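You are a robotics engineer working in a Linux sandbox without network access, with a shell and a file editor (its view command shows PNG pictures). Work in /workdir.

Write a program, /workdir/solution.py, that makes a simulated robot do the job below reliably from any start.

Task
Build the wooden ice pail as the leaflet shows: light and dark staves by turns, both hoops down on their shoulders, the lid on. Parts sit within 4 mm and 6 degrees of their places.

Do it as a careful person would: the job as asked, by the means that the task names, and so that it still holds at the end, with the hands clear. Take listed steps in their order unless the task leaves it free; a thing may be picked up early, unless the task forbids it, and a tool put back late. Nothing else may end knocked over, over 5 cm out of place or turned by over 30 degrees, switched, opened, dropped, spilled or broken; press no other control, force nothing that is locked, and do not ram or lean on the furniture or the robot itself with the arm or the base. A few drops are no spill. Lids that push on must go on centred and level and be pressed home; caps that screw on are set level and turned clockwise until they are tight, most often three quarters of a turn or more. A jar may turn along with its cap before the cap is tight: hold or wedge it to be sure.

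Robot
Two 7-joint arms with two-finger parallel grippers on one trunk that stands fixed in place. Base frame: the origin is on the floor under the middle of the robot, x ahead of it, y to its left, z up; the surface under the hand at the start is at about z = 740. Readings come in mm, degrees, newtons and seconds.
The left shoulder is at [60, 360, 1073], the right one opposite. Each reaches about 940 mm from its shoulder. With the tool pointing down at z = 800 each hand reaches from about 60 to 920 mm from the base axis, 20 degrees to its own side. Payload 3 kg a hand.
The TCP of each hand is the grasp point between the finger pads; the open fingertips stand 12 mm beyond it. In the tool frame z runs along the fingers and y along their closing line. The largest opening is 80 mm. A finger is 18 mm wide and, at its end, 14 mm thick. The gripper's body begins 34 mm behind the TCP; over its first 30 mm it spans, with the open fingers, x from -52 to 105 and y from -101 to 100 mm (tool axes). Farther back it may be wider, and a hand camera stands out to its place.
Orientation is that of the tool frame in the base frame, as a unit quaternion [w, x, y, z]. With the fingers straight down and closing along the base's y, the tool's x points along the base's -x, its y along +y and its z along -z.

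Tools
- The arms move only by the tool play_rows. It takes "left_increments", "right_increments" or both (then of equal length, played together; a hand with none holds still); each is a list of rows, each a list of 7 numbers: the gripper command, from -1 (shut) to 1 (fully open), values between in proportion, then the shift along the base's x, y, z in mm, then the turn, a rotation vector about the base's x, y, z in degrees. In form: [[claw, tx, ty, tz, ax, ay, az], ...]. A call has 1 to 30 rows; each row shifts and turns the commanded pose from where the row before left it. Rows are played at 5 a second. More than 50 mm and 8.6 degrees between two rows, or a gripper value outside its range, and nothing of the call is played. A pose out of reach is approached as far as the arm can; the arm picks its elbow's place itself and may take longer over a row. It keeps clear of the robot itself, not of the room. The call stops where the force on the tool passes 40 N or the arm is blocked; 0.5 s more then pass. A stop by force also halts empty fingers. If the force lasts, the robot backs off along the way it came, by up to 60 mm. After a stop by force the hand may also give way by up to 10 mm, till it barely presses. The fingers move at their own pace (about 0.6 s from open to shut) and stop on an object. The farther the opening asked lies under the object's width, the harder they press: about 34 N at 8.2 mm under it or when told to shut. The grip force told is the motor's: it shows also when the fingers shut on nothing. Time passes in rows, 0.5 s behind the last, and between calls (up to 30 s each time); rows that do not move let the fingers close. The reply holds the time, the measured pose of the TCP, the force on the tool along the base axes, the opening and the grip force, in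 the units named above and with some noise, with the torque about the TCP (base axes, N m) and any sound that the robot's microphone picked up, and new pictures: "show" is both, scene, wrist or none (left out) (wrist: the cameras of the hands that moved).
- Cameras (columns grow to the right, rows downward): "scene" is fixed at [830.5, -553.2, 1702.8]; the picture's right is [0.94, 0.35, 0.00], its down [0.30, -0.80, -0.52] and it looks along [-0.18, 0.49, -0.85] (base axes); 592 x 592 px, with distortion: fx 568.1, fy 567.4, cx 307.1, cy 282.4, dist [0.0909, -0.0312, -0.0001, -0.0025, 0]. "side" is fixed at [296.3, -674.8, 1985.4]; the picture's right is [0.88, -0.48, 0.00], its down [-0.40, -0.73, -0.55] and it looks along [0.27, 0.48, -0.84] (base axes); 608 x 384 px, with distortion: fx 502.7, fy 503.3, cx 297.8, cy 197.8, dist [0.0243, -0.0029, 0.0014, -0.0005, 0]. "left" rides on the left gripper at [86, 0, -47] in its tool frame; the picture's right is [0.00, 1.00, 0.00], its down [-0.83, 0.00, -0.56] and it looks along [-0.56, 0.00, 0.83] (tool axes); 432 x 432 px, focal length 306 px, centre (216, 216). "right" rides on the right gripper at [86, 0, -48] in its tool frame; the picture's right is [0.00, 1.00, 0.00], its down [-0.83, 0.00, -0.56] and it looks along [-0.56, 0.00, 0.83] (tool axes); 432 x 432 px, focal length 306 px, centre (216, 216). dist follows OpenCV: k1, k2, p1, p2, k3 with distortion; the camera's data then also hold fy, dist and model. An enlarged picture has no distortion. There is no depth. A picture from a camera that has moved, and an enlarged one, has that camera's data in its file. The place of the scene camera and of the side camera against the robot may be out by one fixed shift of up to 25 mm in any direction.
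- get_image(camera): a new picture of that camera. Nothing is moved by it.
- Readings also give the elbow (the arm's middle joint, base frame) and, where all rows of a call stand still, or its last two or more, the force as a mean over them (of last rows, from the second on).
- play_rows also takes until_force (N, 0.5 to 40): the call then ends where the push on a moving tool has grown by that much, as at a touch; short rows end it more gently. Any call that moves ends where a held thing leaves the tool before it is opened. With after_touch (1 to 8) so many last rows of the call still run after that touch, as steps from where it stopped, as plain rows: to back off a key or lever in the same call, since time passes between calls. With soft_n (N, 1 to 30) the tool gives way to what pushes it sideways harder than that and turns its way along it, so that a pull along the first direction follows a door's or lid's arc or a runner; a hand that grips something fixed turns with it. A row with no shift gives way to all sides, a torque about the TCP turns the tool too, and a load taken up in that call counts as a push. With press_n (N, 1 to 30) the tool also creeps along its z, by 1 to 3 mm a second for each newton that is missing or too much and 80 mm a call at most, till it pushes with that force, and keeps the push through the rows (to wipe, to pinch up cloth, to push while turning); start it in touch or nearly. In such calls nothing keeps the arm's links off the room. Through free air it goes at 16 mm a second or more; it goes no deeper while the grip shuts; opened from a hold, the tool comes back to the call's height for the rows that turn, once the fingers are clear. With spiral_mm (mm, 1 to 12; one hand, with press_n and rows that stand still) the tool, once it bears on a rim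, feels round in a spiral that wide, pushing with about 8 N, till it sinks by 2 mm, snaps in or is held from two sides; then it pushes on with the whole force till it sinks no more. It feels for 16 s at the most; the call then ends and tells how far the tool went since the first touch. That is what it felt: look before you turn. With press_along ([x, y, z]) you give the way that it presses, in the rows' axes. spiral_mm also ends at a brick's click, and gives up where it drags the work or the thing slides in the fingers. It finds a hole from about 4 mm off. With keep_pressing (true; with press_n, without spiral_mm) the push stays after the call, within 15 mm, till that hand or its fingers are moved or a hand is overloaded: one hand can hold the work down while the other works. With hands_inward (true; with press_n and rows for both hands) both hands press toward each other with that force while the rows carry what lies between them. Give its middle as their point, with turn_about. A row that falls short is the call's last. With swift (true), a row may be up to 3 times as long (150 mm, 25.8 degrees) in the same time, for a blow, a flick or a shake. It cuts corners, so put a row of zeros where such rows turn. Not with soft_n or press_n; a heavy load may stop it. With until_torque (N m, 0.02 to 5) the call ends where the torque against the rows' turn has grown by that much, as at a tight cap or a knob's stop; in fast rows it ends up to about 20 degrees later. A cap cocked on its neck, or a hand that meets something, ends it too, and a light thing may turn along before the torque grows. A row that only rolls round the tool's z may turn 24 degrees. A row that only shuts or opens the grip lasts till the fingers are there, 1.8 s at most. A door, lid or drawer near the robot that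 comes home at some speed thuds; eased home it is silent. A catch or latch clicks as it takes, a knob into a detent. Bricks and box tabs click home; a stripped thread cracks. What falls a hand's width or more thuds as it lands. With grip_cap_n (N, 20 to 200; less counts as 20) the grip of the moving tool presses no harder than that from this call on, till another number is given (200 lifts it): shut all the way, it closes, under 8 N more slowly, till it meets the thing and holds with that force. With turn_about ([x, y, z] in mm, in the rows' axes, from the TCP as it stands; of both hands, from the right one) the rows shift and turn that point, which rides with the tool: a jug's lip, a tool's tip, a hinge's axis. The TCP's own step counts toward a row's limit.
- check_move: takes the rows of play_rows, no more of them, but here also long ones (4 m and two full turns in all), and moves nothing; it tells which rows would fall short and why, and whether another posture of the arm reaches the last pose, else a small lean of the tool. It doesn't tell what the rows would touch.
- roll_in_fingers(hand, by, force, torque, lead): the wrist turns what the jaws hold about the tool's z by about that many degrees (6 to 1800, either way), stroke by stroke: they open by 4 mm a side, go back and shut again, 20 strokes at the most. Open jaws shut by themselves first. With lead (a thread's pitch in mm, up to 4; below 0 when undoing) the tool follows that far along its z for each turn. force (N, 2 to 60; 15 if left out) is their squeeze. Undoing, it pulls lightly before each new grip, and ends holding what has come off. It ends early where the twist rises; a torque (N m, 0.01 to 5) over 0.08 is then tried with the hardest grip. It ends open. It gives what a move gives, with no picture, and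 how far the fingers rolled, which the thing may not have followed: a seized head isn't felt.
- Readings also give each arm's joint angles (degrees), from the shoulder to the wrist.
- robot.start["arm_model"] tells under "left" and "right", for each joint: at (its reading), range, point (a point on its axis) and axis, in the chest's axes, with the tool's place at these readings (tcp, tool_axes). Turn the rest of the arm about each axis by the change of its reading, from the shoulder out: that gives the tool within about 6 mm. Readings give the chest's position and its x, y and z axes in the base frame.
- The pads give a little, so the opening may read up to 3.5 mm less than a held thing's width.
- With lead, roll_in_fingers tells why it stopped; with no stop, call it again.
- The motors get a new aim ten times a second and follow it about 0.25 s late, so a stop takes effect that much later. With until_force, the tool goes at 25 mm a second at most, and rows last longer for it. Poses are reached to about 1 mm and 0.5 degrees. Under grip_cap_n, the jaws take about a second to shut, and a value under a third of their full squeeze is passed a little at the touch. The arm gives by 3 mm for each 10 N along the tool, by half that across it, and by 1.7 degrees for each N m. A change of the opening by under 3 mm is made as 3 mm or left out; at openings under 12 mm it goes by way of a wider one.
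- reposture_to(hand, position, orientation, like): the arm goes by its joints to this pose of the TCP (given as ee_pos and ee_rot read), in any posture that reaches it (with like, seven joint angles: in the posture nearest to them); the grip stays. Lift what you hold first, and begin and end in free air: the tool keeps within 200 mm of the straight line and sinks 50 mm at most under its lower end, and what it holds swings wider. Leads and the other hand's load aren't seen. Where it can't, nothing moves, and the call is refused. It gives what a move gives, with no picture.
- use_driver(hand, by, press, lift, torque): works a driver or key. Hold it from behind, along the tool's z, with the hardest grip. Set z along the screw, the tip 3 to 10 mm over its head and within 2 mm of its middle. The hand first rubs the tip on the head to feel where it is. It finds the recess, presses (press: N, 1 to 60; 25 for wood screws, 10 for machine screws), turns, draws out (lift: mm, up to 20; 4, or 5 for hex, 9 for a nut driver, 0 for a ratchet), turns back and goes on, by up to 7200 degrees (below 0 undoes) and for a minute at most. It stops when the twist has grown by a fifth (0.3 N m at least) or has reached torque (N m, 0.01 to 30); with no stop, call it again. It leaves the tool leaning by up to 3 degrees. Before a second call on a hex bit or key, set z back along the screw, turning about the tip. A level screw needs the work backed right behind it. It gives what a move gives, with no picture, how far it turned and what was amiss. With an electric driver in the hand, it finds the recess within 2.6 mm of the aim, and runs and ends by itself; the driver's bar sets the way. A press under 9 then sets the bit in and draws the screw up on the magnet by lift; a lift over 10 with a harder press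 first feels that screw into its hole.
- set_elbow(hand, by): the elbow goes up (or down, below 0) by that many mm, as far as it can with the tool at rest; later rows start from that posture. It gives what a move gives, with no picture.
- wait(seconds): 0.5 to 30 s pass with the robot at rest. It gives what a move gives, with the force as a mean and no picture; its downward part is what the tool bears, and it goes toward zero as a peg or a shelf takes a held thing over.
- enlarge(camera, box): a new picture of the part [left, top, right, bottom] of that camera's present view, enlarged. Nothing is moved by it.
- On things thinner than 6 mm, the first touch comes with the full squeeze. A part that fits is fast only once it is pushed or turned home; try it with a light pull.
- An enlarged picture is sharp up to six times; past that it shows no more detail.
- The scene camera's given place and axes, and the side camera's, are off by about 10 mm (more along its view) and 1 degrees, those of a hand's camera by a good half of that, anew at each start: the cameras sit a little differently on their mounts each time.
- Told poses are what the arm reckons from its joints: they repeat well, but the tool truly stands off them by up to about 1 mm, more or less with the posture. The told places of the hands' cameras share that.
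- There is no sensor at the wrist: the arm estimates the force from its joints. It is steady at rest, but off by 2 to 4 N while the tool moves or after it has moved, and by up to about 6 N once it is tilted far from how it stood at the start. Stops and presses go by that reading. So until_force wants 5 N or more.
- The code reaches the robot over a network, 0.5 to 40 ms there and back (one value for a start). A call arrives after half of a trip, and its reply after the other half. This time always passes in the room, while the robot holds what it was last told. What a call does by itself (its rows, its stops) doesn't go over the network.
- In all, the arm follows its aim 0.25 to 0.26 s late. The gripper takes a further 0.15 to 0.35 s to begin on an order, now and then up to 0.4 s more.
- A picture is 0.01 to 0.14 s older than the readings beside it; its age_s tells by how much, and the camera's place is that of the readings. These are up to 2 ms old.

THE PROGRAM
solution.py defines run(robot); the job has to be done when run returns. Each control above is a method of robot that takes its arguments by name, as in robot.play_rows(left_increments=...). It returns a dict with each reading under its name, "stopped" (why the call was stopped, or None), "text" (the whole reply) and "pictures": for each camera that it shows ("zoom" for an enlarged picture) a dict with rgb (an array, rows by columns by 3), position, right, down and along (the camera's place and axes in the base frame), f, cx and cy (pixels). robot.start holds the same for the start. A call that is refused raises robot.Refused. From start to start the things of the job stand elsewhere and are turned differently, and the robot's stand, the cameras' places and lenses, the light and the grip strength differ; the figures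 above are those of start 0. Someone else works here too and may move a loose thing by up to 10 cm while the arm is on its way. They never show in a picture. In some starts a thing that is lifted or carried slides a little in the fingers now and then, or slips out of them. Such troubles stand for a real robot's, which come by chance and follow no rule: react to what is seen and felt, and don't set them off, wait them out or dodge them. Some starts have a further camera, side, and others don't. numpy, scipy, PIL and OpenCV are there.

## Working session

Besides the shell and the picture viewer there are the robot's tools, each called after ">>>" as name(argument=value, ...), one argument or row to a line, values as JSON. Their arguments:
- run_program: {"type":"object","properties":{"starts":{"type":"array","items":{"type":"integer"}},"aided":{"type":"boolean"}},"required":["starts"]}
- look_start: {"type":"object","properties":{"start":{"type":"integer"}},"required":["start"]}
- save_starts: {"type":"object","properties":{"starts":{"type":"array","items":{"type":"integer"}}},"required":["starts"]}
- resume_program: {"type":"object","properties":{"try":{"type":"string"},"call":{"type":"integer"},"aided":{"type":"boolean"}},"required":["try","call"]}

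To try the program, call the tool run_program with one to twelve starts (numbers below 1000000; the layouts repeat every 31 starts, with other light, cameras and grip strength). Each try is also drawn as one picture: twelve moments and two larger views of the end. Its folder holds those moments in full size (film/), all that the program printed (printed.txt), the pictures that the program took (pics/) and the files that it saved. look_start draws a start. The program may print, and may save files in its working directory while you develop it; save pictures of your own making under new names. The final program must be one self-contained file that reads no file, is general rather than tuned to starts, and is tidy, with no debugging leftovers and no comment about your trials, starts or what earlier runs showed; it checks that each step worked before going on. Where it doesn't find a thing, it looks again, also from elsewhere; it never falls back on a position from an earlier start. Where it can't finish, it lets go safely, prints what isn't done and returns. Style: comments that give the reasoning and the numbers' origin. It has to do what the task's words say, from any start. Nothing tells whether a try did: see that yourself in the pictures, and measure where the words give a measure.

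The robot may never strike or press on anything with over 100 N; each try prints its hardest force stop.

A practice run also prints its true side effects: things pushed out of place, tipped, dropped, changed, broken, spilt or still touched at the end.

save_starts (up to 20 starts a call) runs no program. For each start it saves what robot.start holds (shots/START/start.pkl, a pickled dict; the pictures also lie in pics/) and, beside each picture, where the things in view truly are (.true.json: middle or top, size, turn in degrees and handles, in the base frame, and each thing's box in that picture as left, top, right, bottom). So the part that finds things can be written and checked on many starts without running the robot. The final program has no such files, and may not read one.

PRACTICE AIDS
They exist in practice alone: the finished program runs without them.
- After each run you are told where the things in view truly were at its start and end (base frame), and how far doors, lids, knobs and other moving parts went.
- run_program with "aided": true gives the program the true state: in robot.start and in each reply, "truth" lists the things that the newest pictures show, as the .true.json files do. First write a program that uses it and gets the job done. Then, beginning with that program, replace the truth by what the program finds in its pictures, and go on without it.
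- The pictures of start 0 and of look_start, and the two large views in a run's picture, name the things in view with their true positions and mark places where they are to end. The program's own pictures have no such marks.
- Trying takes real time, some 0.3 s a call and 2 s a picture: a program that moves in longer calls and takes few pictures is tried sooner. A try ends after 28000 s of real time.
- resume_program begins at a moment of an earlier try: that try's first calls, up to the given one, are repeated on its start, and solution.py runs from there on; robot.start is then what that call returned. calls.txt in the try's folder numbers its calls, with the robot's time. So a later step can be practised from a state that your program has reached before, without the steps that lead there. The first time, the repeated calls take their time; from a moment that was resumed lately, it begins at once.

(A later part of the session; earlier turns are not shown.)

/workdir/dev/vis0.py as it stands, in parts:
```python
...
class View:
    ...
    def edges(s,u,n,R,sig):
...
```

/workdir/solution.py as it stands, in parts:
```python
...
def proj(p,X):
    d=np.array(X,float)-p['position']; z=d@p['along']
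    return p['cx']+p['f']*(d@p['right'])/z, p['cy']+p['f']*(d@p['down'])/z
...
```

```bash
mkdir -p /workdir/src && cd /workdir/src && cat > 10_head.py <<'E'
"""Builds the wooden ice pail in the leaflet's order.

  1 foot   2 four light staves   3 four dark staves   4 black hoop
  5 brass hoop   6 steel liner   7 drain plate   8 lid

The fits are a few tenths of a millimetre wide, finer than the told camera
places and the arms' own reckoning.  So every part is an edge model that is
fitted to the hand cameras' pictures, and a held part is lined up against the
pail in pictures that show both at once: what is wrong with a camera's place
is then wrong for both alike and drops out.

Lengths are in mm, angles in degrees, poses are 4 x 4 matrices.
"""
import itertools

import cv2
import numpy as np
from numpy.linalg import inv, norm
from scipy.spatial import ConvexHull
from scipy.spatial.transform import Rotation


class Trouble(Exception):
    """A step did not work out; the text says why."""


# ---------------------------------------------------------------- geometry

UP = np.array([0.0, 0.0, 1.0])


def pose(p=(0, 0, 0), R=None):
    T = np.eye(4)
    T[:3, 3] = p
    if R is not None:
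        T[:3, :3] = R
    return T


def rot(axis, degrees):
    return Rotation.from_euler(axis, degrees, degrees=True).as_matrix()


def turned(axis, degrees):
    return pose(R=rot(axis, degrees))


def apply(T, points):
    return np.asarray(points, float) @ T[:3, :3].T + T[:3, 3]


def from_vector(d):
    """The pose of a shift d[:3] and a rotation vector d[3:]."""
    return pose(d[:3], Rotation.from_rotvec(d[3:], degrees=True).as_matrix())


def to_vector(T):
    return np.r_[T[:3, 3], Rotation.from_matrix(T[:3, :3]).as_rotvec(degrees=True)]


def raised(T, height):
    return pose((0, 0, height)) @ T


def heading(v):
    return np.degrees(np.arctan2(v[1], v[0]))


def direction(degrees):
    return rot('z', degrees)[:, 0]


def wrap(angle, period=360.0):
    return (angle + period / 2) % period - period / 2


def lean(T):
    """The angle between a pose's z axis and the vertical."""
    return np.degrees(np.arccos(np.clip(T[2, 2], -1, 1)))


def grid(*axes):
    return np.array(list(itertools.product(*axes)), float)


def span(half, step):
    n = int(round(half / step))
    return np.arange(-n, n + 1) * step


E
cat > 20_shapes.py <<'E'
# ------------------------------------------------------------------ shapes
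# Sizes were measured by triangulation in enlarged pictures of the parts.

TABLE_Z = 740.0
BOARD_Z = 749.0                 # the work board is 9 mm thick
TAN_22 = np.tan(np.pi / 8)      # an octagon's half side per mm of apothem

FOOT_TOP = 30.0                 # rim and middle of the foot are equally high
GROOVE_FLOOR = 10.0
STAVE_APOTHEM = 52.0            # inner face of a 13 mm stave, centred in the 51.7 to 65.35 groove
STAVE_HEIGHT = 110.0
LOWER_SHOULDER, UPPER_SHOULDER = 44.0, 87.0     # above a stave's lower end
PAIL_TOP = GROOVE_FLOOR + STAVE_HEIGHT
LINER_HEIGHT, LINER_FLOOR = 104.0, 4.0
LID_PLUG = 7.0                  # the part of the lid that sinks into the liner


def octagon(apothem, z):
    """Corners of an octagon whose sides face 0, 45, 90 ... degrees."""
    t = np.radians(45.0 * np.arange(8) - 22.5)
    r = apothem / np.cos(np.pi / 8)
    return np.c_[r * np.cos(t), r * np.sin(t), np.full(8, float(z))]


def circle(radius, z, n=24):
    t = np.arange(n) * 2 * np.pi / n
    return np.c_[radius * np.cos(t), radius * np.sin(t), np.full(n, float(z))]


class Shape:
    """A rigid thing: points on its edges, convex solids that hide what is
    behind them, and points on its faces where its colour can be read."""

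    def __init__(self):
        self.points, self.tangents, self.lengths = [], [], []
        self.barrels, self.solids, self.paint, self.cloud = [], [], [], []

    def line(self, a, b, n):
        a, b = np.asarray(a, float), np.asarray(b, float)
        # The ends are left out: at a corner two edges run into each other.
        for t in np.linspace(0.12, 0.88, n) if n > 1 else [0.5]:
            self.points.append(a + t * (b - a))
            self.tangents.append((b - a) / norm(b - a))
            self.lengths.append(norm(b - a) / n)

    def loop(self, corners, n):
        for a, b in zip(corners, np.roll(corners, -1, axis=0)):
            self.line(a, b, n)

    def ring(self, radius, z, n):
        for p in circle(radius, z, n):
            self.points.append(p)
            self.tangents.append(np.array([-p[1], p[0], 0]) / radius)
            self.lengths.append(2 * np.pi * radius / n)

    def solid(self, *corners):
        corners = np.vstack(corners)
        hull = ConvexHull(corners)
        self.solids.append(np.unique(hull.equations.round(4), axis=0))
        for triangle in corners[hull.simplices]:
            for a, b in zip(triangle, np.roll(triangle, 1, axis=0)):
                self.cloud.extend(np.linspace(a, b, int(norm(b - a) / 6) + 2))

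    def wall(self, *rings):
        """A hollow ring, as one convex solid a side."""
        n = len(rings[0])
        for k in range(n):
            self.solid(*[r[[k, (k + 1) % n]] for r in rings])

    def finish(self):
        for name in ('points', 'tangents', 'lengths', 'paint', 'cloud'):
            setattr(self, name, np.array(getattr(self, name), float))
        self.cloud = self.cloud[np.unique((self.cloud // 4), axis=0, return_index=True)[1]]
        self.middle = (self.cloud.min(0) + self.cloud.max(0)) / 2
        self.radius = norm(self.cloud - self.middle, axis=1).max() + 4
        most = max(len(s) for s in self.solids)
        self.planes = np.array([s[np.arange(most) % len(s)] for s in self.solids])
        return self

    def hides(self, eye, points):
        """Which points lie behind or in this shape (all in its own frame)."""
        rays = eye - points
        t = np.clip(((self.middle - points) * rays).sum(1) / (rays * rays).sum(1), 0, 1)
        near = norm(points + t[:, None] * rays - self.middle, axis=1) < self.radius
        hidden = np.zeros(len(points), bool)
        if near.any():
            normals = self.planes[..., :3]
            # The solids are shrunk by 0.12 mm so that they don't hide their own edges.
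            a = np.einsum('nd,skd->nsk', points[near], normals) + self.planes[..., 3] + 0.12
            b = np.einsum('nd,skd->nsk', rays[near], normals)
            cut = -a / np.where(abs(b) < 1e-9, 1e-9, b)
            enter = np.where(b <= -1e-9, cut, 0).max(2)
            leave = np.where(b > -1e-9, cut, 1).min(2)
            hidden[near] = (enter < leave).any(1)
        return hidden

    def outline(self, eye):
        """Points, tangents and lengths of the edges that can be seen from eye."""
        P, D, L = [self.points], [self.tangents], [self.lengths]
        for radius, low, high in self.barrels:      # a round side's outline moves with the eye
            if norm(eye[:2]) > radius + 1:
                swing = np.degrees(np.arccos(radius / norm(eye[:2])))
                n = max(2, int((high - low) / 6))
                for side in (-swing, swing):
                    foot = radius * direction(heading(eye) + side)
                    P.append(foot + np.linspace(low + 2, high - 2, n)[:, None] * UP)
                    D.append(np.tile(UP, (n, 1)))
                    L.append(np.full(n, (high - low) / n))
        P, D, L = np.vstack(P), np.vstack(D), np.concatenate(L)
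        seen = ~self.hides(eye, P)
        return P[seen], D[seen], L[seen]


def foot_shape():
    """Origin under its middle."""
    s = Shape()
    for apothem, z, n in ((69.15, 30, 8), (66.85, 30, 6), (65.35, 28.3, 6), (49.7, 30, 7),
                          (51.7, 28, 6), (69.15, 10, 6), (69.15, 2, 6)):
        s.loop(octagon(apothem, z), n)
    s.solid(octagon(69.15, 0), octagon(69.15, GROOVE_FLOOR))
    s.solid(octagon(51.7, 0), octagon(51.7, 28), octagon(49.7, 30))
    s.wall(octagon(69.15, 0), octagon(69.15, 30), octagon(66.85, 30),
           octagon(65.35, 28.3), octagon(65.35, 0))
    s.paint = circle(30, 30)
    return s.finish()


def stave_shape():
    """Origin at the lower middle of the flat inner face, x towards the stepped outer face."""
    def section(thick, z):
        inner, outer = 21.18, 21.18 + thick * TAN_22
        return np.array([[0, -inner, z], [thick, -outer, z], [thick, outer, z], [0, inner, z]])

    s = Shape()
    for thick, low, high, n in ((13.05, 1.2, LOWER_SHOULDER, 8), (10.55, LOWER_SHOULDER, UPPER_SHOULDER, 8),
                                (8.1, UPPER_SHOULDER, 107.05, 4)):
        a, b = section(thick, low), section(thick, high)
        s.solid(a, b)
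        for k in range(4):
            s.line(a[k], b[k], n)
        s.line(a[1], a[2], 7)
        s.line(b[1], b[2], 7)
        s.paint += [[x, y, (low + high) / 2 + dz] for x in (0, thick) for y in (-12, 0, 12) for dz in (-5, 5)]
    end, top = section(13.05, 1.2), section(6.05, STAVE_HEIGHT)
    s.solid(section(8.1, 107.05), top)
    for edge, n in (([0, 1], 5), ([2, 3], 5), ([0, 3], 7)):
        s.line(*end[edge], n)
    for edge, n in (([0, 1], 2), ([2, 3], 2), ([0, 3], 8), ([1, 2], 8)):
        s.line(*top[edge], n)
    return s.finish()


def hoop_shape(inner, outer, height, lug_end, lug_height):
    """Origin under its middle, the two 14 mm wide lugs along x."""
    s = Shape()
    rings = [octagon(a, z) for a in (inner, outer) for z in (0.3, height)]
    for corners in rings:
        s.loop(corners, 7)
    s.wall(*rings)
    for side in (-1, 1):
        low, high = (np.array([[side * outer, -7, z], [side * lug_end, -7, z],
                               [side * lug_end, 7, z], [side * outer, 7, z]]) for z in (0.3, lug_height))
        s.solid(low, high)
        for k in range(3):
            s.line(low[k], low[k + 1], 3)
            s.line(high[k], high[k + 1], 3)
        for k in (1, 2):
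            s.line(low[k], high[k], 2)
    s.paint = [p for a in (inner, outer) for p in circle(a, height / 2, 8)]
    s.lug_end, s.lug_height = lug_end, lug_height
    return s.finish()


def liner_shape():
    s = Shape()
    for radius, z in ((50.5, LINER_HEIGHT), (46.5, LINER_HEIGHT), (50.5, 0.5)):
        s.ring(radius, z, 56)
    s.barrels = [(50.5, 0, LINER_HEIGHT)]
    s.wall(*[circle(r, z) for r in (47.0, 50.5) for z in (0, LINER_HEIGHT)])
    s.solid(circle(50.5, 0), circle(50.5, LINER_FLOOR))
    s.paint = np.vstack([circle(50.5, z) for z in (30, 70)])
    return s.finish()


def drain_shape():
    """A 91 mm plate on a ring, with a post whose knob is 16 mm thick."""
    s = Shape()
    for radius, z, n in ((45.65, 11.8, 64), (8, 68, 14), (8, 86, 14), (6.1, 88.2, 12)):
        s.ring(radius, z, n)
    s.barrels = [(5, 12, 68), (8, 68, 86)]
    s.solid(circle(40, 0), circle(40, 9))
    s.solid(circle(45.6, 9), circle(45.6, 11.8))
    s.solid(circle(5, 11.8, 12), circle(5, 68, 12))
    s.solid(circle(8, 68, 12), circle(8, 86, 12), circle(6.1, 88.2, 12))
    s.paint = np.vstack([circle(13, 11.8, 8), circle(42, 11.8)])
    return s.finish()


def lid_shape():
    """A 108 mm disc over its plug, with a knob 26 mm thick."""
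    s = Shape()
    for radius, z, n in ((53.9, LID_PLUG, 56), (53.9, 14.1, 56), (49.9, 18.2, 56),
                         (13, 29.2, 18), (13, 40.1, 18), (10, 43.1, 16)):
        s.ring(radius, z, n)
    s.barrels = [(13, 29, 40)]
    s.solid(circle(45.5, 0), circle(45.5, LID_PLUG))
    s.solid(circle(53.9, LID_PLUG), circle(53.9, 14.1), circle(49.9, 18.2))
    s.solid(circle(7, 18, 12), circle(7, 29.2, 12))
    s.solid(circle(13, 29.2, 16), circle(13, 40.1, 16), circle(10, 43.1, 16))
    s.paint = circle(35, 18.2)
    return s.finish()


BOARD_HALF = np.array([160.0, 400.0])
# Middles of the eight holders on the board, whose x points away from the robot.
HOLDERS = [np.array([-115.5, side * (105.0 + 83 * k), 0]) for side in (1, -1) for k in range(4)]


def board_shape():
    """Origin in the middle of its top; each holder is a pair of 12 mm high rails."""
    s = Shape()
    corners = np.array([[-1, -1, 0], [1, -1, 0], [1, 1, 0], [-1, 1, 0]]) * np.r_[BOARD_HALF, 0]
    s.loop(corners, 50)
    for holder in HOLDERS:
        for side in (-1, 1):
            s.solid(holder + grid((7 * side, 13 * side), (-20, 20), (0, 12)))
    s.paint = grid(np.arange(-80, 150, 20), np.arange(-380, 390, 20), [0])
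    return s.finish()


SHAPES = {
    'board': board_shape(), 'foot': foot_shape(), 'stave': stave_shape(),
    'black hoop': hoop_shape(63.2, 66.15, 16, 82.0, 16),
    'brass hoop': hoop_shape(61.0, 63.85, 12, 79.8, 11.5),
    'liner': liner_shape(), 'drain plate': drain_shape(), 'lid': lid_shape(),
}


def finger_boxes(opening):
    """Low and high corners, in the tool frame, of both pads and both fingers above them."""
    gap = opening / 2
    boxes = []
    for side in (-1, 1):
        for x, ys, zs in ((9.5, (0, 14.5), (-7, 12)), (11, (8, 27), (-34, -7))):
            y = sorted(side * (gap + v) for v in ys)
            boxes.append([(-x, y[0], zs[0]), (x, y[1], zs[1])])
    return np.array(boxes, float)


# The rest of the hand as seen by the other hand's camera, within the told outer bounds.
BODY_BOXES = np.array([
    [(-21, -102, -100), (21, 102, -34)],        # palm
    [(-52, -19, -90), (-20, 19, -49)],          # the box on its back
    [(68, -20, -90), (110, 20, -38)],           # camera
    [(20, -12, -100), (70, 12, -62)],           # its bracket
    [(-88, -88, -260), (88, 88, -98)],          # wrist, whichever way it is turned
], float)


def hand_shape(opening, with_body):
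    s = Shape()
    boxes = finger_boxes(opening)
    for low, high in np.vstack([boxes, BODY_BOXES]) if with_body else boxes:
        # 1 mm larger all round, so that a finger's own edges aren't taken for a part's.
        s.solid(grid(*zip(low - 1, high + 1)))
    return s.finish()


E
cat > 30_vision.py <<'E'
# ------------------------------------------------------------------ vision

# The hand camera in the tool frame as the robot tells it (x right, y down, z along the view).
TOLD_MOUNT = pose((85.9, 0, -47.7), rot('y', -34.22) @ rot('z', 90))
PICTURE, FOCAL = 432, 305.8
# How far a tool may truly stand off its told pose: shifts, then turns.
TOOL_DOUBT = (0.7, 0.7, 0.7, 0.12, 0.12, 0.12)
# Search width and tolerance in pixels for each round of a fit.
WIDE = ((14, 8), (10, 5), (6, 3), (4, 2), (3, 1.5), (2, 1))
NARROW = WIDE[2:]
TURNS = 12                      # edge directions that a search tells apart


class Node:
    """A pose relative to a parent (None: the base frame), and what is believed of it beforehand."""

    def __init__(self, T, doubt=TOOL_DOUBT, parent=None):
        self.parent = parent
        self.believe(doubt, T)

    def believe(self, doubt, T=None):
        self.T = (self.T if T is None else T).copy()
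        self.prior, self.doubt = self.T.copy(), np.array(doubt, float)

    def chain(self):
        return (self.parent.chain() if self.parent else []) + [self]

    def world(self):
        return self.parent.world() @ self.T if self.parent else self.T


class Thing:
    """A shape at a pose."""

    def __init__(self, name, shape, node=None):
        self.name, self.shape, self.node = name, shape, node

    def pose(self):
        return self.node.world()

    def middle(self):
        return apply(self.pose(), self.shape.middle)


class View:
    """A hand camera's picture.  tool is the hand's pose when it was taken and
    mount the camera's pose on the hand; a fit may adjust both."""

    def __init__(self, picture, mount):
        axes = Rotation.from_matrix(np.array([picture[k] for k in ('right', 'down', 'along')]).T)
        self.told = pose(picture['position'], axes.as_matrix()) @ inv(TOLD_MOUNT)
        self.tool, self.mount = Node(self.told), mount
        self.rgb, self.f = picture['rgb'], picture['f']
        self.centre = np.array([picture['cx'], picture['cy']]) - 0.5
        # The root evens out the grain between bright and dark faces.
        self.image = cv2.GaussianBlur(np.sqrt(self.rgb.astype(np.float32) + 10), (0, 0), 0.7)
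        self.hands = []         # the robot's hands, which hide things in this picture
        self.maps = {}

    def camera(self):
        return self.tool.world() @ self.mount.T

    def pixels(self, X):
        return self.f * X[..., :2] / np.maximum(X[..., 2:], 1.0) + self.centre

    def across(self, X, D):
        """Unit normals in the picture of edges along D at X, and their pixels per mm."""
        t = D[:, :2] - X[:, :2] / X[:, 2:] * D[:, 2:]
        length = norm(t, axis=1) + 1e-9
        return np.c_[-t[:, 1], t[:, 0]] / length[:, None], length * self.f / X[:, 2]

    def shows(self, points, others=()):
        """Which points (base frame) are in the picture and not hidden by others or a hand."""
        camera = self.camera()
        X = apply(inv(camera), points)
        u = self.pixels(X)
        seen = (X[:, 2] > 20) & (u > 4).all(1) & (u < PICTURE - 5).all(1)
        for other in list(others) + self.hands:
            if seen.any():
                back = inv(other.pose())
                seen[seen] = ~other.shape.hides(apply(back, camera[:3, 3]), apply(back, points[seen]))
        return seen

    def edges_of(self, thing, others):
        """The thing's edge points, tangents and lengths that this picture should show."""
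        T = thing.pose()
        P, D, L = thing.shape.outline(apply(inv(T), self.camera()[:3, 3]))
        seen = self.shows(apply(T, P), [o for o in others if o is not thing])
        return P[seen], D[seen], L[seen]

    def nearest_edges(self, u, normals, width, tolerance):
        """Along each normal: the offset of the likeliest edge, and its strength (0: none)."""
        steps = np.arange(-width - 1, width + 1.01, 0.5)
        along = np.c_[normals[:, 1], -normals[:, 0]]
        profile = 0
        for k in (-2, -1, 0, 1, 2):
            at = (u[:, None] + steps[None, :, None] * normals[:, None] + k * along[:, None]).astype(np.float32)
            profile = profile + cv2.remap(self.image, at[..., 0], at[..., 1], cv2.INTER_CUBIC,
                                          borderMode=cv2.BORDER_REPLICATE) / 5
        slope = norm(profile[:, 2:] - profile[:, :-2], axis=2)
        steps = steps[2:-2]
        a, b, c = slope[:, :-2], slope[:, 1:-1], slope[:, 2:]
        peak = (b > a) & (b >= c) & (b > 0.14)          # grain alone stays under this
        best = (peak * np.sqrt(b) * np.exp(-0.5 * (steps / tolerance) ** 2)).argmax(1)
        a, b, c, peak = (v[np.arange(len(u)), best] for v in (a, b, c, peak))
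        return steps[best] + 0.25 * (a - c) / np.minimum(a - 2 * b + c, -1e-6), b * peak

    def edge_maps(self, spread):
        """For each edge direction, how much more edge lies within spread pixels than is usual there."""
        if spread not in self.maps:
            gx, gy = (cv2.Sobel(self.image, cv2.CV_32F, *d) / 8 for d in ((1, 0), (0, 1)))
            c, s = (cv2.GaussianBlur(m.sum(2), (0, 0), 0.8) for m in (gx * gx - gy * gy, 2 * gx * gy))
            power = np.hypot(c, s)
            strength = power / (power + max(0.03, 8 * np.median(power)))
            angle = np.arctan2(s, c) / 2
            disc = cv2.getStructuringElement(cv2.MORPH_ELLIPSE, (2 * spread - 1,) * 2)
            maps = np.array([cv2.GaussianBlur(cv2.dilate(strength * np.cos(angle - k * np.pi / TURNS) ** 16, disc),
                                              (0, 0), 0.5 * spread) for k in range(TURNS)], np.float32)
            self.maps[spread] = maps - 0.7 * cv2.GaussianBlur(maps.mean(0), (0, 0), 4.0 * spread)
        return self.maps[spread]

    def scan(self, shape, T, shifts, step, others=()):
        """Edge evidence for the shape at T moved by each shift (base frame), which lie step mm
        apart, and the length of edge in pixels that it rests on."""
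        camera = self.camera()
        A = inv(camera) @ T
        P, D, L = shape.outline(inv(A)[:3, 3])
        if len(others):
            seen = self.shows(apply(T, P), others)
            P, D, L = P[seen], D[seen], L[seen]
        X = apply(A, P)
        if len(X) < 8 or X[:, 2].min() < 20:
            return np.zeros(len(shifts)), 0.0
        keep = slice(None, None, len(X) // 140 + 1)
        X, D, L = X[keep], D[keep], L[keep] * keep.step
        normals, scale = self.across(X, D @ A[:3, :3].T)
        turn = np.round(np.arctan2(normals[:, 1], normals[:, 0]) * TURNS / np.pi).astype(int) % TURNS
        maps = self.edge_maps(int(np.clip(round(0.6 * step * self.f / np.median(X[:, 2])), 1, 8)))
        u = self.pixels(X.astype(np.float32) + (shifts @ camera[:3, :3]).astype(np.float32)[:, None])
        u = np.rint(u).astype(np.int32)
        inside = ((u >= 0) & (u < PICTURE)).all(2)
        u *= inside[..., None]
        return (maps[turn, u[..., 1], u[..., 0]] * inside) @ (L * scale), (L * scale).sum()

    def colour(self, thing, others):
        """The median colour of the thing's faces, or None if too little of them shows."""
        T, camera = thing.pose(), self.camera()
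        paint = thing.shape.paint
        paint = apply(T, paint[~thing.shape.hides(apply(inv(T), camera[:3, 3]), paint)])
        paint = paint[self.shows(paint, [o for o in others if o is not thing])]
        if len(paint) < 4:
            return None
        u = np.rint(self.pixels(apply(inv(camera), paint))).astype(int)
        return np.median(self.rgb[u[:, 1], u[:, 0]], axis=0) + 1.0


def scan(views, shape, poses, shifts, step, others=()):
    """Scores (poses x shifts) of a shape over several views, about 0 to 0.8."""
    scores = []
    for T in poses:
        sums, lengths = zip(*[v.scan(shape, T, shifts, step, others) for v in views])
        scores.append(sum(sums) / (sum(lengths) + 30.0))
    return np.array(scores)


def best_poses(views, shape, poses, shifts, step, others=(), count=1):
    """The best-scoring poses out of poses x shifts, each clearly unlike the better ones."""
    scores = scan(views, shape, poses, shifts, step, others)
    ends = shape.cloud[::max(1, len(shape.cloud) // 12)]
    found = []
    for k in np.argsort(-scores, axis=None)[:4000]:
        i, j = np.unravel_index(k, scores.shape)
        T = pose(shifts[j]) @ poses[i]
        if all(norm(apply(T, ends) - apply(U, ends), axis=1).max() > 3 * step for _, U in found):
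            found.append((scores[i, j], T))
            if len(found) == count:
                break
    return found


class Match:
    """A thing's edge points in one view, paired with edges found in the picture."""

    def __init__(self, view, thing, edges, width, tolerance):
        self.view, self.thing = view, thing
        P, D, L = edges
        A = inv(view.camera()) @ thing.pose()
        X = apply(A, P)
        u = view.pixels(X)
        self.normals, scale = view.across(X, D @ A[:3, :3].T)
        offsets, strength = view.nearest_edges(u, self.normals, width, tolerance)
        self.points, self.found = P, u + offsets[:, None] * self.normals
        # Points that crowd together in the picture tell no more than one of them does.
        self.share = np.minimum(1.0, L * scale / 6)
        self.weights = np.minimum(1.0, strength / 0.6) * self.share
        self.hits = (strength > 0) & (abs(offsets) < 1.3)

    def linearise(self, index):
        """Residuals in pixels, and their derivatives by the nodes in index."""
        view, camera = self.view, self.view.camera()
        W = apply(self.thing.pose(), self.points)
        X = apply(inv(camera), W)
        residuals = ((view.pixels(X) - self.found) * self.normals).sum(1)
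        slope = np.c_[self.normals, -(self.normals * X[:, :2]).sum(1) / X[:, 2]] * (view.f / X[:, 2:])
        slope = slope @ camera[:3, :3].T
        frames = [(n, n.world(), 1) for n in self.thing.node.chain()]
        frames += [(n, n.world(), -1) for n in view.tool.chain()] + [(view.mount, camera, -1)]
        J = np.zeros((len(W), 6 * len(index)))
        for node, F, sign in frames:
            if node in index:
                g = slope @ F[:3, :3]
                k = 6 * index[node]
                J[:, k:k + 6] += sign * np.c_[g, np.radians(np.cross(apply(inv(F), W), g))]
        return residuals, J


def adjust(matches, nodes, tolerance, rounds=3):
    """Gauss-Newton steps on the nodes; residuals well over tolerance count for little."""
    index = {node: k for k, node in enumerate(nodes)}
    stiffness = np.concatenate([n.doubt for n in nodes]) ** -2.0
    for _ in range(rounds):
        H = np.diag(stiffness)
        b = stiffness * np.concatenate([to_vector(inv(n.prior) @ n.T) for n in nodes])
        for match in matches:
            r, J = match.linearise(index)
            # Neighbouring points err together, so each is credited with 1 px, not its own 0.2 px.
            w = match.weights / (1 + (r / (0.5 * tolerance)) ** 2)
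            H += J.T @ (J * w[:, None])
            b += J.T @ (w * r)
        for node, d in zip(nodes, np.linalg.solve(H, -b).reshape(-1, 6)):
            node.T = node.T @ from_vector(d)


def pair_up(pairs, others, width, tolerance, cache=None):
    cache = {} if cache is None else cache
    for view, thing in pairs:
        if (view, thing) not in cache:
            cache[view, thing] = view.edges_of(thing, others)
    return [Match(v, t, cache[v, t], width, tolerance) for v, t in pairs if len(cache[v, t][0]) >= 3]


def fit(pairs, nodes, others=(), schedule=WIDE):
    """Moves the nodes till each (view, thing) pair's edges lie on the picture's; returns the matches."""
    cache = {}
    for k, (width, tolerance) in enumerate(schedule):
        if k == 2:
            cache = {}          # what is hidden may have changed with the first, large steps
        adjust(pair_up(pairs, others, width, tolerance, cache), nodes, tolerance)
    return pair_up(pairs, others, 2, 1, cache)


def support(matches, thing=None):
    """The share of a thing's expected edges that the pictures really show."""
    mine = [m for m in matches if thing is None or m.thing is thing]
    return sum((m.share * m.hits).sum() for m in mine) / (sum(m.share.sum() for m in mine) + 3.0)


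E
cat > 40_arm.py <<'E'
# -------------------------------------------------------------------- arms

DOWN = np.diag([-1.0, 1.0, -1.0])       # fingers straight down, camera on the robot's side
# From the arm model: the wrist's centre lies 207 mm behind the TCP and 88 mm beside the tool's
# axis, and gets 719 mm from the shoulder when the elbow is straight.
WRIST_BEHIND, WRIST_BESIDE, STRETCH_LIMIT = 207.0, 88.0, 712.0
# Joint 7 lets the tool turn from -119 to 209 degrees (mirrored on the left) against the arm's heading.
ROLL_RANGE = (-119.0, 209.0)


def tool_axes(yaw, tilt=0.0):
    """Tool axes turned by yaw; tilt above 0 swings the fingers away from the camera's side."""
    return rot('z', yaw) @ rot('y', -tilt) @ DOWN


class Arm:
    def __init__(self, robot, name):
        self.robot, self.name = robot, name
        self.side = 1 if name == 'right' else -1
        self.shoulder = np.array([60.0, -360.0 * self.side, 1073.0])
        # The told mount is off by about 6 mm and 0.6 degrees.
        self.mount = Node(TOLD_MOUNT, (7, 7, 7, 0.7, 0.7, 0.7))
        self.claw, self.held, self.reply = 1.0, None, robot.start
        self.aim = self.measured()

    def read(self, key):
        return self.reply[f'{self.name}_{key}']

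    def measured(self):
        w, x, y, z = self.read('ee_rot')
        return pose(self.read('ee_pos'), Rotation.from_quat([x, y, z, w]).as_matrix())

    def width(self):
        return self.read('grip_width')

    def stretch(self, T):
        """How far from the shoulder the wrist's centre has to be for a tool pose."""
        v = T[:3, 3] - WRIST_BEHIND * T[:3, 2] - self.shoulder
        along = v @ T[:3, 2]
        return np.hypot(along, norm(v - along * T[:3, 2]) - WRIST_BESIDE)

    def angles(self, T):
        """A tool pose's yaw, unwound as joint 7 has to take it, and its swing off the vertical."""
        x, y, z, w = Rotation.from_matrix(T[:3, :3] @ DOWN).as_quat()
        ahead = heading(T[:3, 3] - self.shoulder)
        middle = ahead + self.side * np.mean(ROLL_RANGE)
        yaw = middle + wrap(2 * np.degrees(np.arctan2(z, w)) - middle)
        return yaw, Rotation.from_matrix(rot('z', -yaw) @ T[:3, :3] @ DOWN).as_rotvec(degrees=True)

    def roll_room(self, T):
        """Roughly how many degrees joint 7 has left at a tool pose."""
        roll = self.side * (self.angles(T)[0] - heading(T[:3, 3] - self.shoulder))
        return min(roll - ROLL_RANGE[0], ROLL_RANGE[1] - roll)

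    def between(self, A, B, step, turn=8.0, ramp=True):
        """Poses from A (left out) to B, at most step mm and turn degrees apart."""
        (yaw_a, swing_a), (yaw_b, swing_b) = self.angles(A), self.angles(B)
        rows = max(norm(B[:3, 3] - A[:3, 3]) / step, np.hypot(yaw_b - yaw_a, norm(swing_b - swing_a)) / turn)
        speeds = np.ones(max(1, int(np.ceil(rows))))
        if ramp and rows > 0.5:         # a slow first and last row keep a held part from being jerked
            speeds = np.r_[0.4, speeds, 0.4]
        return [pose(A[:3, 3] + t * (B[:3, 3] - A[:3, 3]),
                     rot('z', yaw_a + t * (yaw_b - yaw_a))
                     @ from_vector(np.r_[0, 0, 0, swing_a + t * (swing_b - swing_a)])[:3, :3] @ DOWN)
                for t in np.cumsum(speeds) / speeds.sum()]

    def rows(self, poses):
        rows = []
        for A, B in zip([self.aim] + poses, poses):
            turn = Rotation.from_matrix(B[:3, :3] @ A[:3, :3].T).as_rotvec(degrees=True)
            rows.append([float(v) for v in (self.claw, *(B[:3, 3] - A[:3, 3]), *turn)])
        return rows

    def path(self, targets, step, turn=8.0, ramp=True):
        return [T for A, B in zip([self.aim] + targets, targets) for T in self.between(A, B, step, turn, ramp)]

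    def can_follow(self, *targets):
        """Whether the robot's own check finds the straight moves through targets in reach."""
        rows = self.rows(self.path(list(targets), 400.0, 45.0, ramp=False))
        try:
            return 'every row is in reach' in self.robot.check_move(**{f'{self.name}_increments': rows})['text']
        except self.robot.Refused:      # more rows or turns than one check takes
            return False

    def play(self, poses, **options):
        """Plays the poses; False if the robot stopped on the way."""
        for k in range(0, len(poses), 30):
            chunk = poses[k:k + 30]
            self.reply = self.robot.play_rows(**{f'{self.name}_increments': self.rows(chunk)}, **options)
            self.aim = chunk[-1]
            if self.reply['stopped']:
                self.settle()
                return False
        return True

    def move(self, *targets, step=45.0):
        """Straight moves through free air."""
        if not self.play(self.path(list(targets), step)):
            raise Trouble(f'the {self.name} arm was stopped on its way')

    def feel(self, target, force, step=4.0):
        """A slow straight move that ends at a touch; True if nothing was touched."""
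        return self.play(self.path([target], step, ramp=False), until_force=force)

    def settle(self, seconds=0.6):
        """Lets the arm come to rest; further moves count from where it then is."""
        self.reply = self.robot.wait(seconds=seconds)
        self.aim = self.measured()

    def jaws(self, opening):
        """Sets the opening (0: shut with the full squeeze) and waits for the fingers."""
        self.claw = float(np.clip(opening / 40.0 - 1, -1, 1))
        self.play([self.aim])

    def camera_pose(self, point, distance, yaw, tilt=0.0):
        """The tool pose that has a point in the middle of the picture."""
        axes = tool_axes(yaw, tilt)
        return pose(point - axes @ (self.mount.T[:3, 3] + distance * self.mount.T[:3, 2]), axes)

    def picture(self, points=None, margin=10.0):
        """A View, enlarged to the points (base frame) and margin mm round them."""
        box = None
        if points is not None:
            X = apply(inv(self.aim @ self.mount.T), points)
            X = X[X[:, 2] > 20]
            if len(X):
                u = FOCAL * X[:, :2] / X[:, 2:] + PICTURE / 2
                pad = FOCAL * margin / X[:, 2:]
                low, high = np.clip((u - pad).min(0), 0, PICTURE), np.clip((u + pad).max(0), 0, PICTURE)
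                size = int(max((high - low).max(), PICTURE / 6))        # sharp up to six times
                corner = np.clip((low + high - size) / 2, 0, PICTURE - size).astype(int)
                if size < 0.9 * PICTURE:
                    box = [int(v) for v in (*corner, *(corner + size))]
        if box:
            view = View(self.robot.enlarge(camera=self.name, box=box)['pictures']['zoom'], self.mount)
        else:
            view = View(self.robot.get_image(camera=self.name)['pictures'][self.name], self.mount)
        view.hands = [Thing('fingers', hand_shape(self.width(), False), view.tool)]
        self.aim = view.told            # the camera's place is told more finely than the tool's
        return view


E
cd /workdir/dev; cat > ex3.py <<'E'
import pickle
class Rec:
    def __init__(s,r): s.r=r; s.start=r.start; s.Refused=r.Refused; s.log=[]
    def __getattr__(s,n):
        f=getattr(s.r,n)
        def g(**k):
            o=f(**k)
            if n in('get_image','enlarge'): s.log.append((k,list(o['pictures'].values())[0]))
            return o
        return g
def run(robot):
    truth={t['name']:t for t in robot.start['truth']} if isinstance(robot.start['truth'],list) else None
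    if truth is None: print(type(robot.start['truth']), str(robot.start['truth'])[:300]); return
    r=Rec(robot); F=np.array(truth['pail foot']['centre'])+[0,0,15]
    arms=[Arm(r,'left'),Arm(r,'right')]
    for a in arms:
        a.move(pose((560,-230*a.side,1080),tool_axes(0))); a.settle(); a.picture()
        a.move(pose((724,-250*a.side,1056),tool_axes(0,-20))); a.settle(); a.picture()
        a.move(pose((520,-300*a.side,1060),tool_axes(0)))
    for a in arms:
        ahead=heading(F-a.shoulder)
        for d,yaw,tilt in((270,-60,10),(330,0,0),(290,0,22),(270,60,10)):
            T=a.camera_pose(F,d,ahead+yaw,tilt)
            while a.stretch(T)>700: T[:3,3]-=5*direction(ahead)
            a.move(T); a.settle(); a.picture(F+octagon(70,0),25)
        a.move(pose((520,-300*a.side,1060),tool_axes(0)))
    pickle.dump((r.log,robot.start['truth']),open('log.pkl','wb'))
E
cat ../src/[1-4]0*.py ex3.py > ../solution.py; cd ..; time python3 -c "import solution as s; print({k:(len(v.points),len(v.cloud),v.planes.shape) for k,v in s.SHAPES.items()}); print(s.TOLD_MOUNT.round(3))"
```

```text
{'board': (200, 1056, (16, 6, 4)), 'foot': (360, 1262, (10, 18, 4)), 'stave': (159, 281, (4, 6, 4)), 'black hoop': (268, 530, (10, 6, 4)), 'brass hoop': (268, 344, (10, 6, 4)), 'liner': (168, 2014, (25, 26, 4)), 'drain plate': (104, 742, (4, 26, 4)), 'lid': (220, 1226, (4, 50, 4))}
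[[  0.     -0.827  -0.562  85.9  ]
 [  1.      0.      0.      0.   ]
 [  0.     -0.562   0.827 -47.7  ]
 [  0.      0.      0.      1.   ]]
real	0m0.641s
user	0m0.652s
sys	0m0.085s
```

>>> run_program(
  starts=[11],
  aided=true,
)

```text
start 11: the program ran to its end; ended at 49 s after 40 calls; force stops 0; side effects: none; picture: runs/007_start11/film.png
truly, at the start (base frame, mm): pail foot middle [770.0, -78.0, 764.0], turned -90.0 degrees; light stave middle [625.0, 27.0, 804.0], turned -90.0 degrees; dark stave middle [624.0, -183.0, 804.0], turned -90.0 degrees; light stave middle [625.0, 110.0, 804.0], turned -90.0 degrees; dark stave middle [624.0, -266.0, 804.0], turned -90.0 degrees; light stave middle [625.0, 193.0, 804.0], turned -90.0 degrees; dark stave middle [624.0, -349.0, 804.0], turned -90.0 degrees; light stave middle [625.0, 276.0, 804.0], turned -90.0 degrees; dark stave middle [624.0, -432.0, 804.0], turned -90.0 degrees; black hoop middle [796.0, 298.0, 757.0], turned -175.0 degrees; brass hoop middle [793.0, -459.0, 755.0], turned -108.0 degrees; steel liner middle [734.0, 133.0, 801.0], turned 130.0 degrees; drain plate middle [581.0, -69.0, 793.0], turned -81.0 degrees; pail lid middle [842.0, -236.0, 770.0], turned -90.0 degrees; grey work board middle [740.0, -78.0, 750.0], turned -90.0 degrees
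truly, at the end (base frame, mm): pail foot middle [770.0, -78.0, 764.0], turned -90.0 degrees; light stave middle [625.0, 27.0, 804.0], turned -90.0 degrees; dark stave middle [624.0, -183.0, 804.0], turned -90.0 degrees; light stave middle [625.0, 110.0, 804.0], turned -90.0 degrees; dark stave middle [624.0, -266.0, 804.0], turned -90.0 degrees; light stave middle [625.0, 193.0, 804.0], turned -90.0 degrees; dark stave middle [624.0, -349.0, 804.0], turned -90.0 degrees; light stave middle [625.0, 276.0, 804.0], turned -90.0 degrees; dark stave middle [624.0, -432.0, 804.0], turned -90.0 degrees; black hoop middle [796.0, 298.0, 757.0], turned -175.0 degrees; brass hoop middle [793.0, -459.0, 755.0], turned -108.0 degrees; steel liner middle [734.0, 133.0, 801.0], turned 130.0 degrees; drain plate middle [581.0, -69.0, 793.0], turned -81.0 degrees; pail lid middle [842.0, -236.0, 770.0], turned -90.0 degrees; door lever middle [389.0, 572.0, 1021.0], turned to -0.0 degrees (shut 0.0, open 40.0); grey work board middle [740.0, -78.0, 750.0], turned -90.0 degrees
truly, parts that move: door lever turns from 0 (shut) to 40 (open) degrees: -0 at the start, -0 to -0 on the way, -0 at the end
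```

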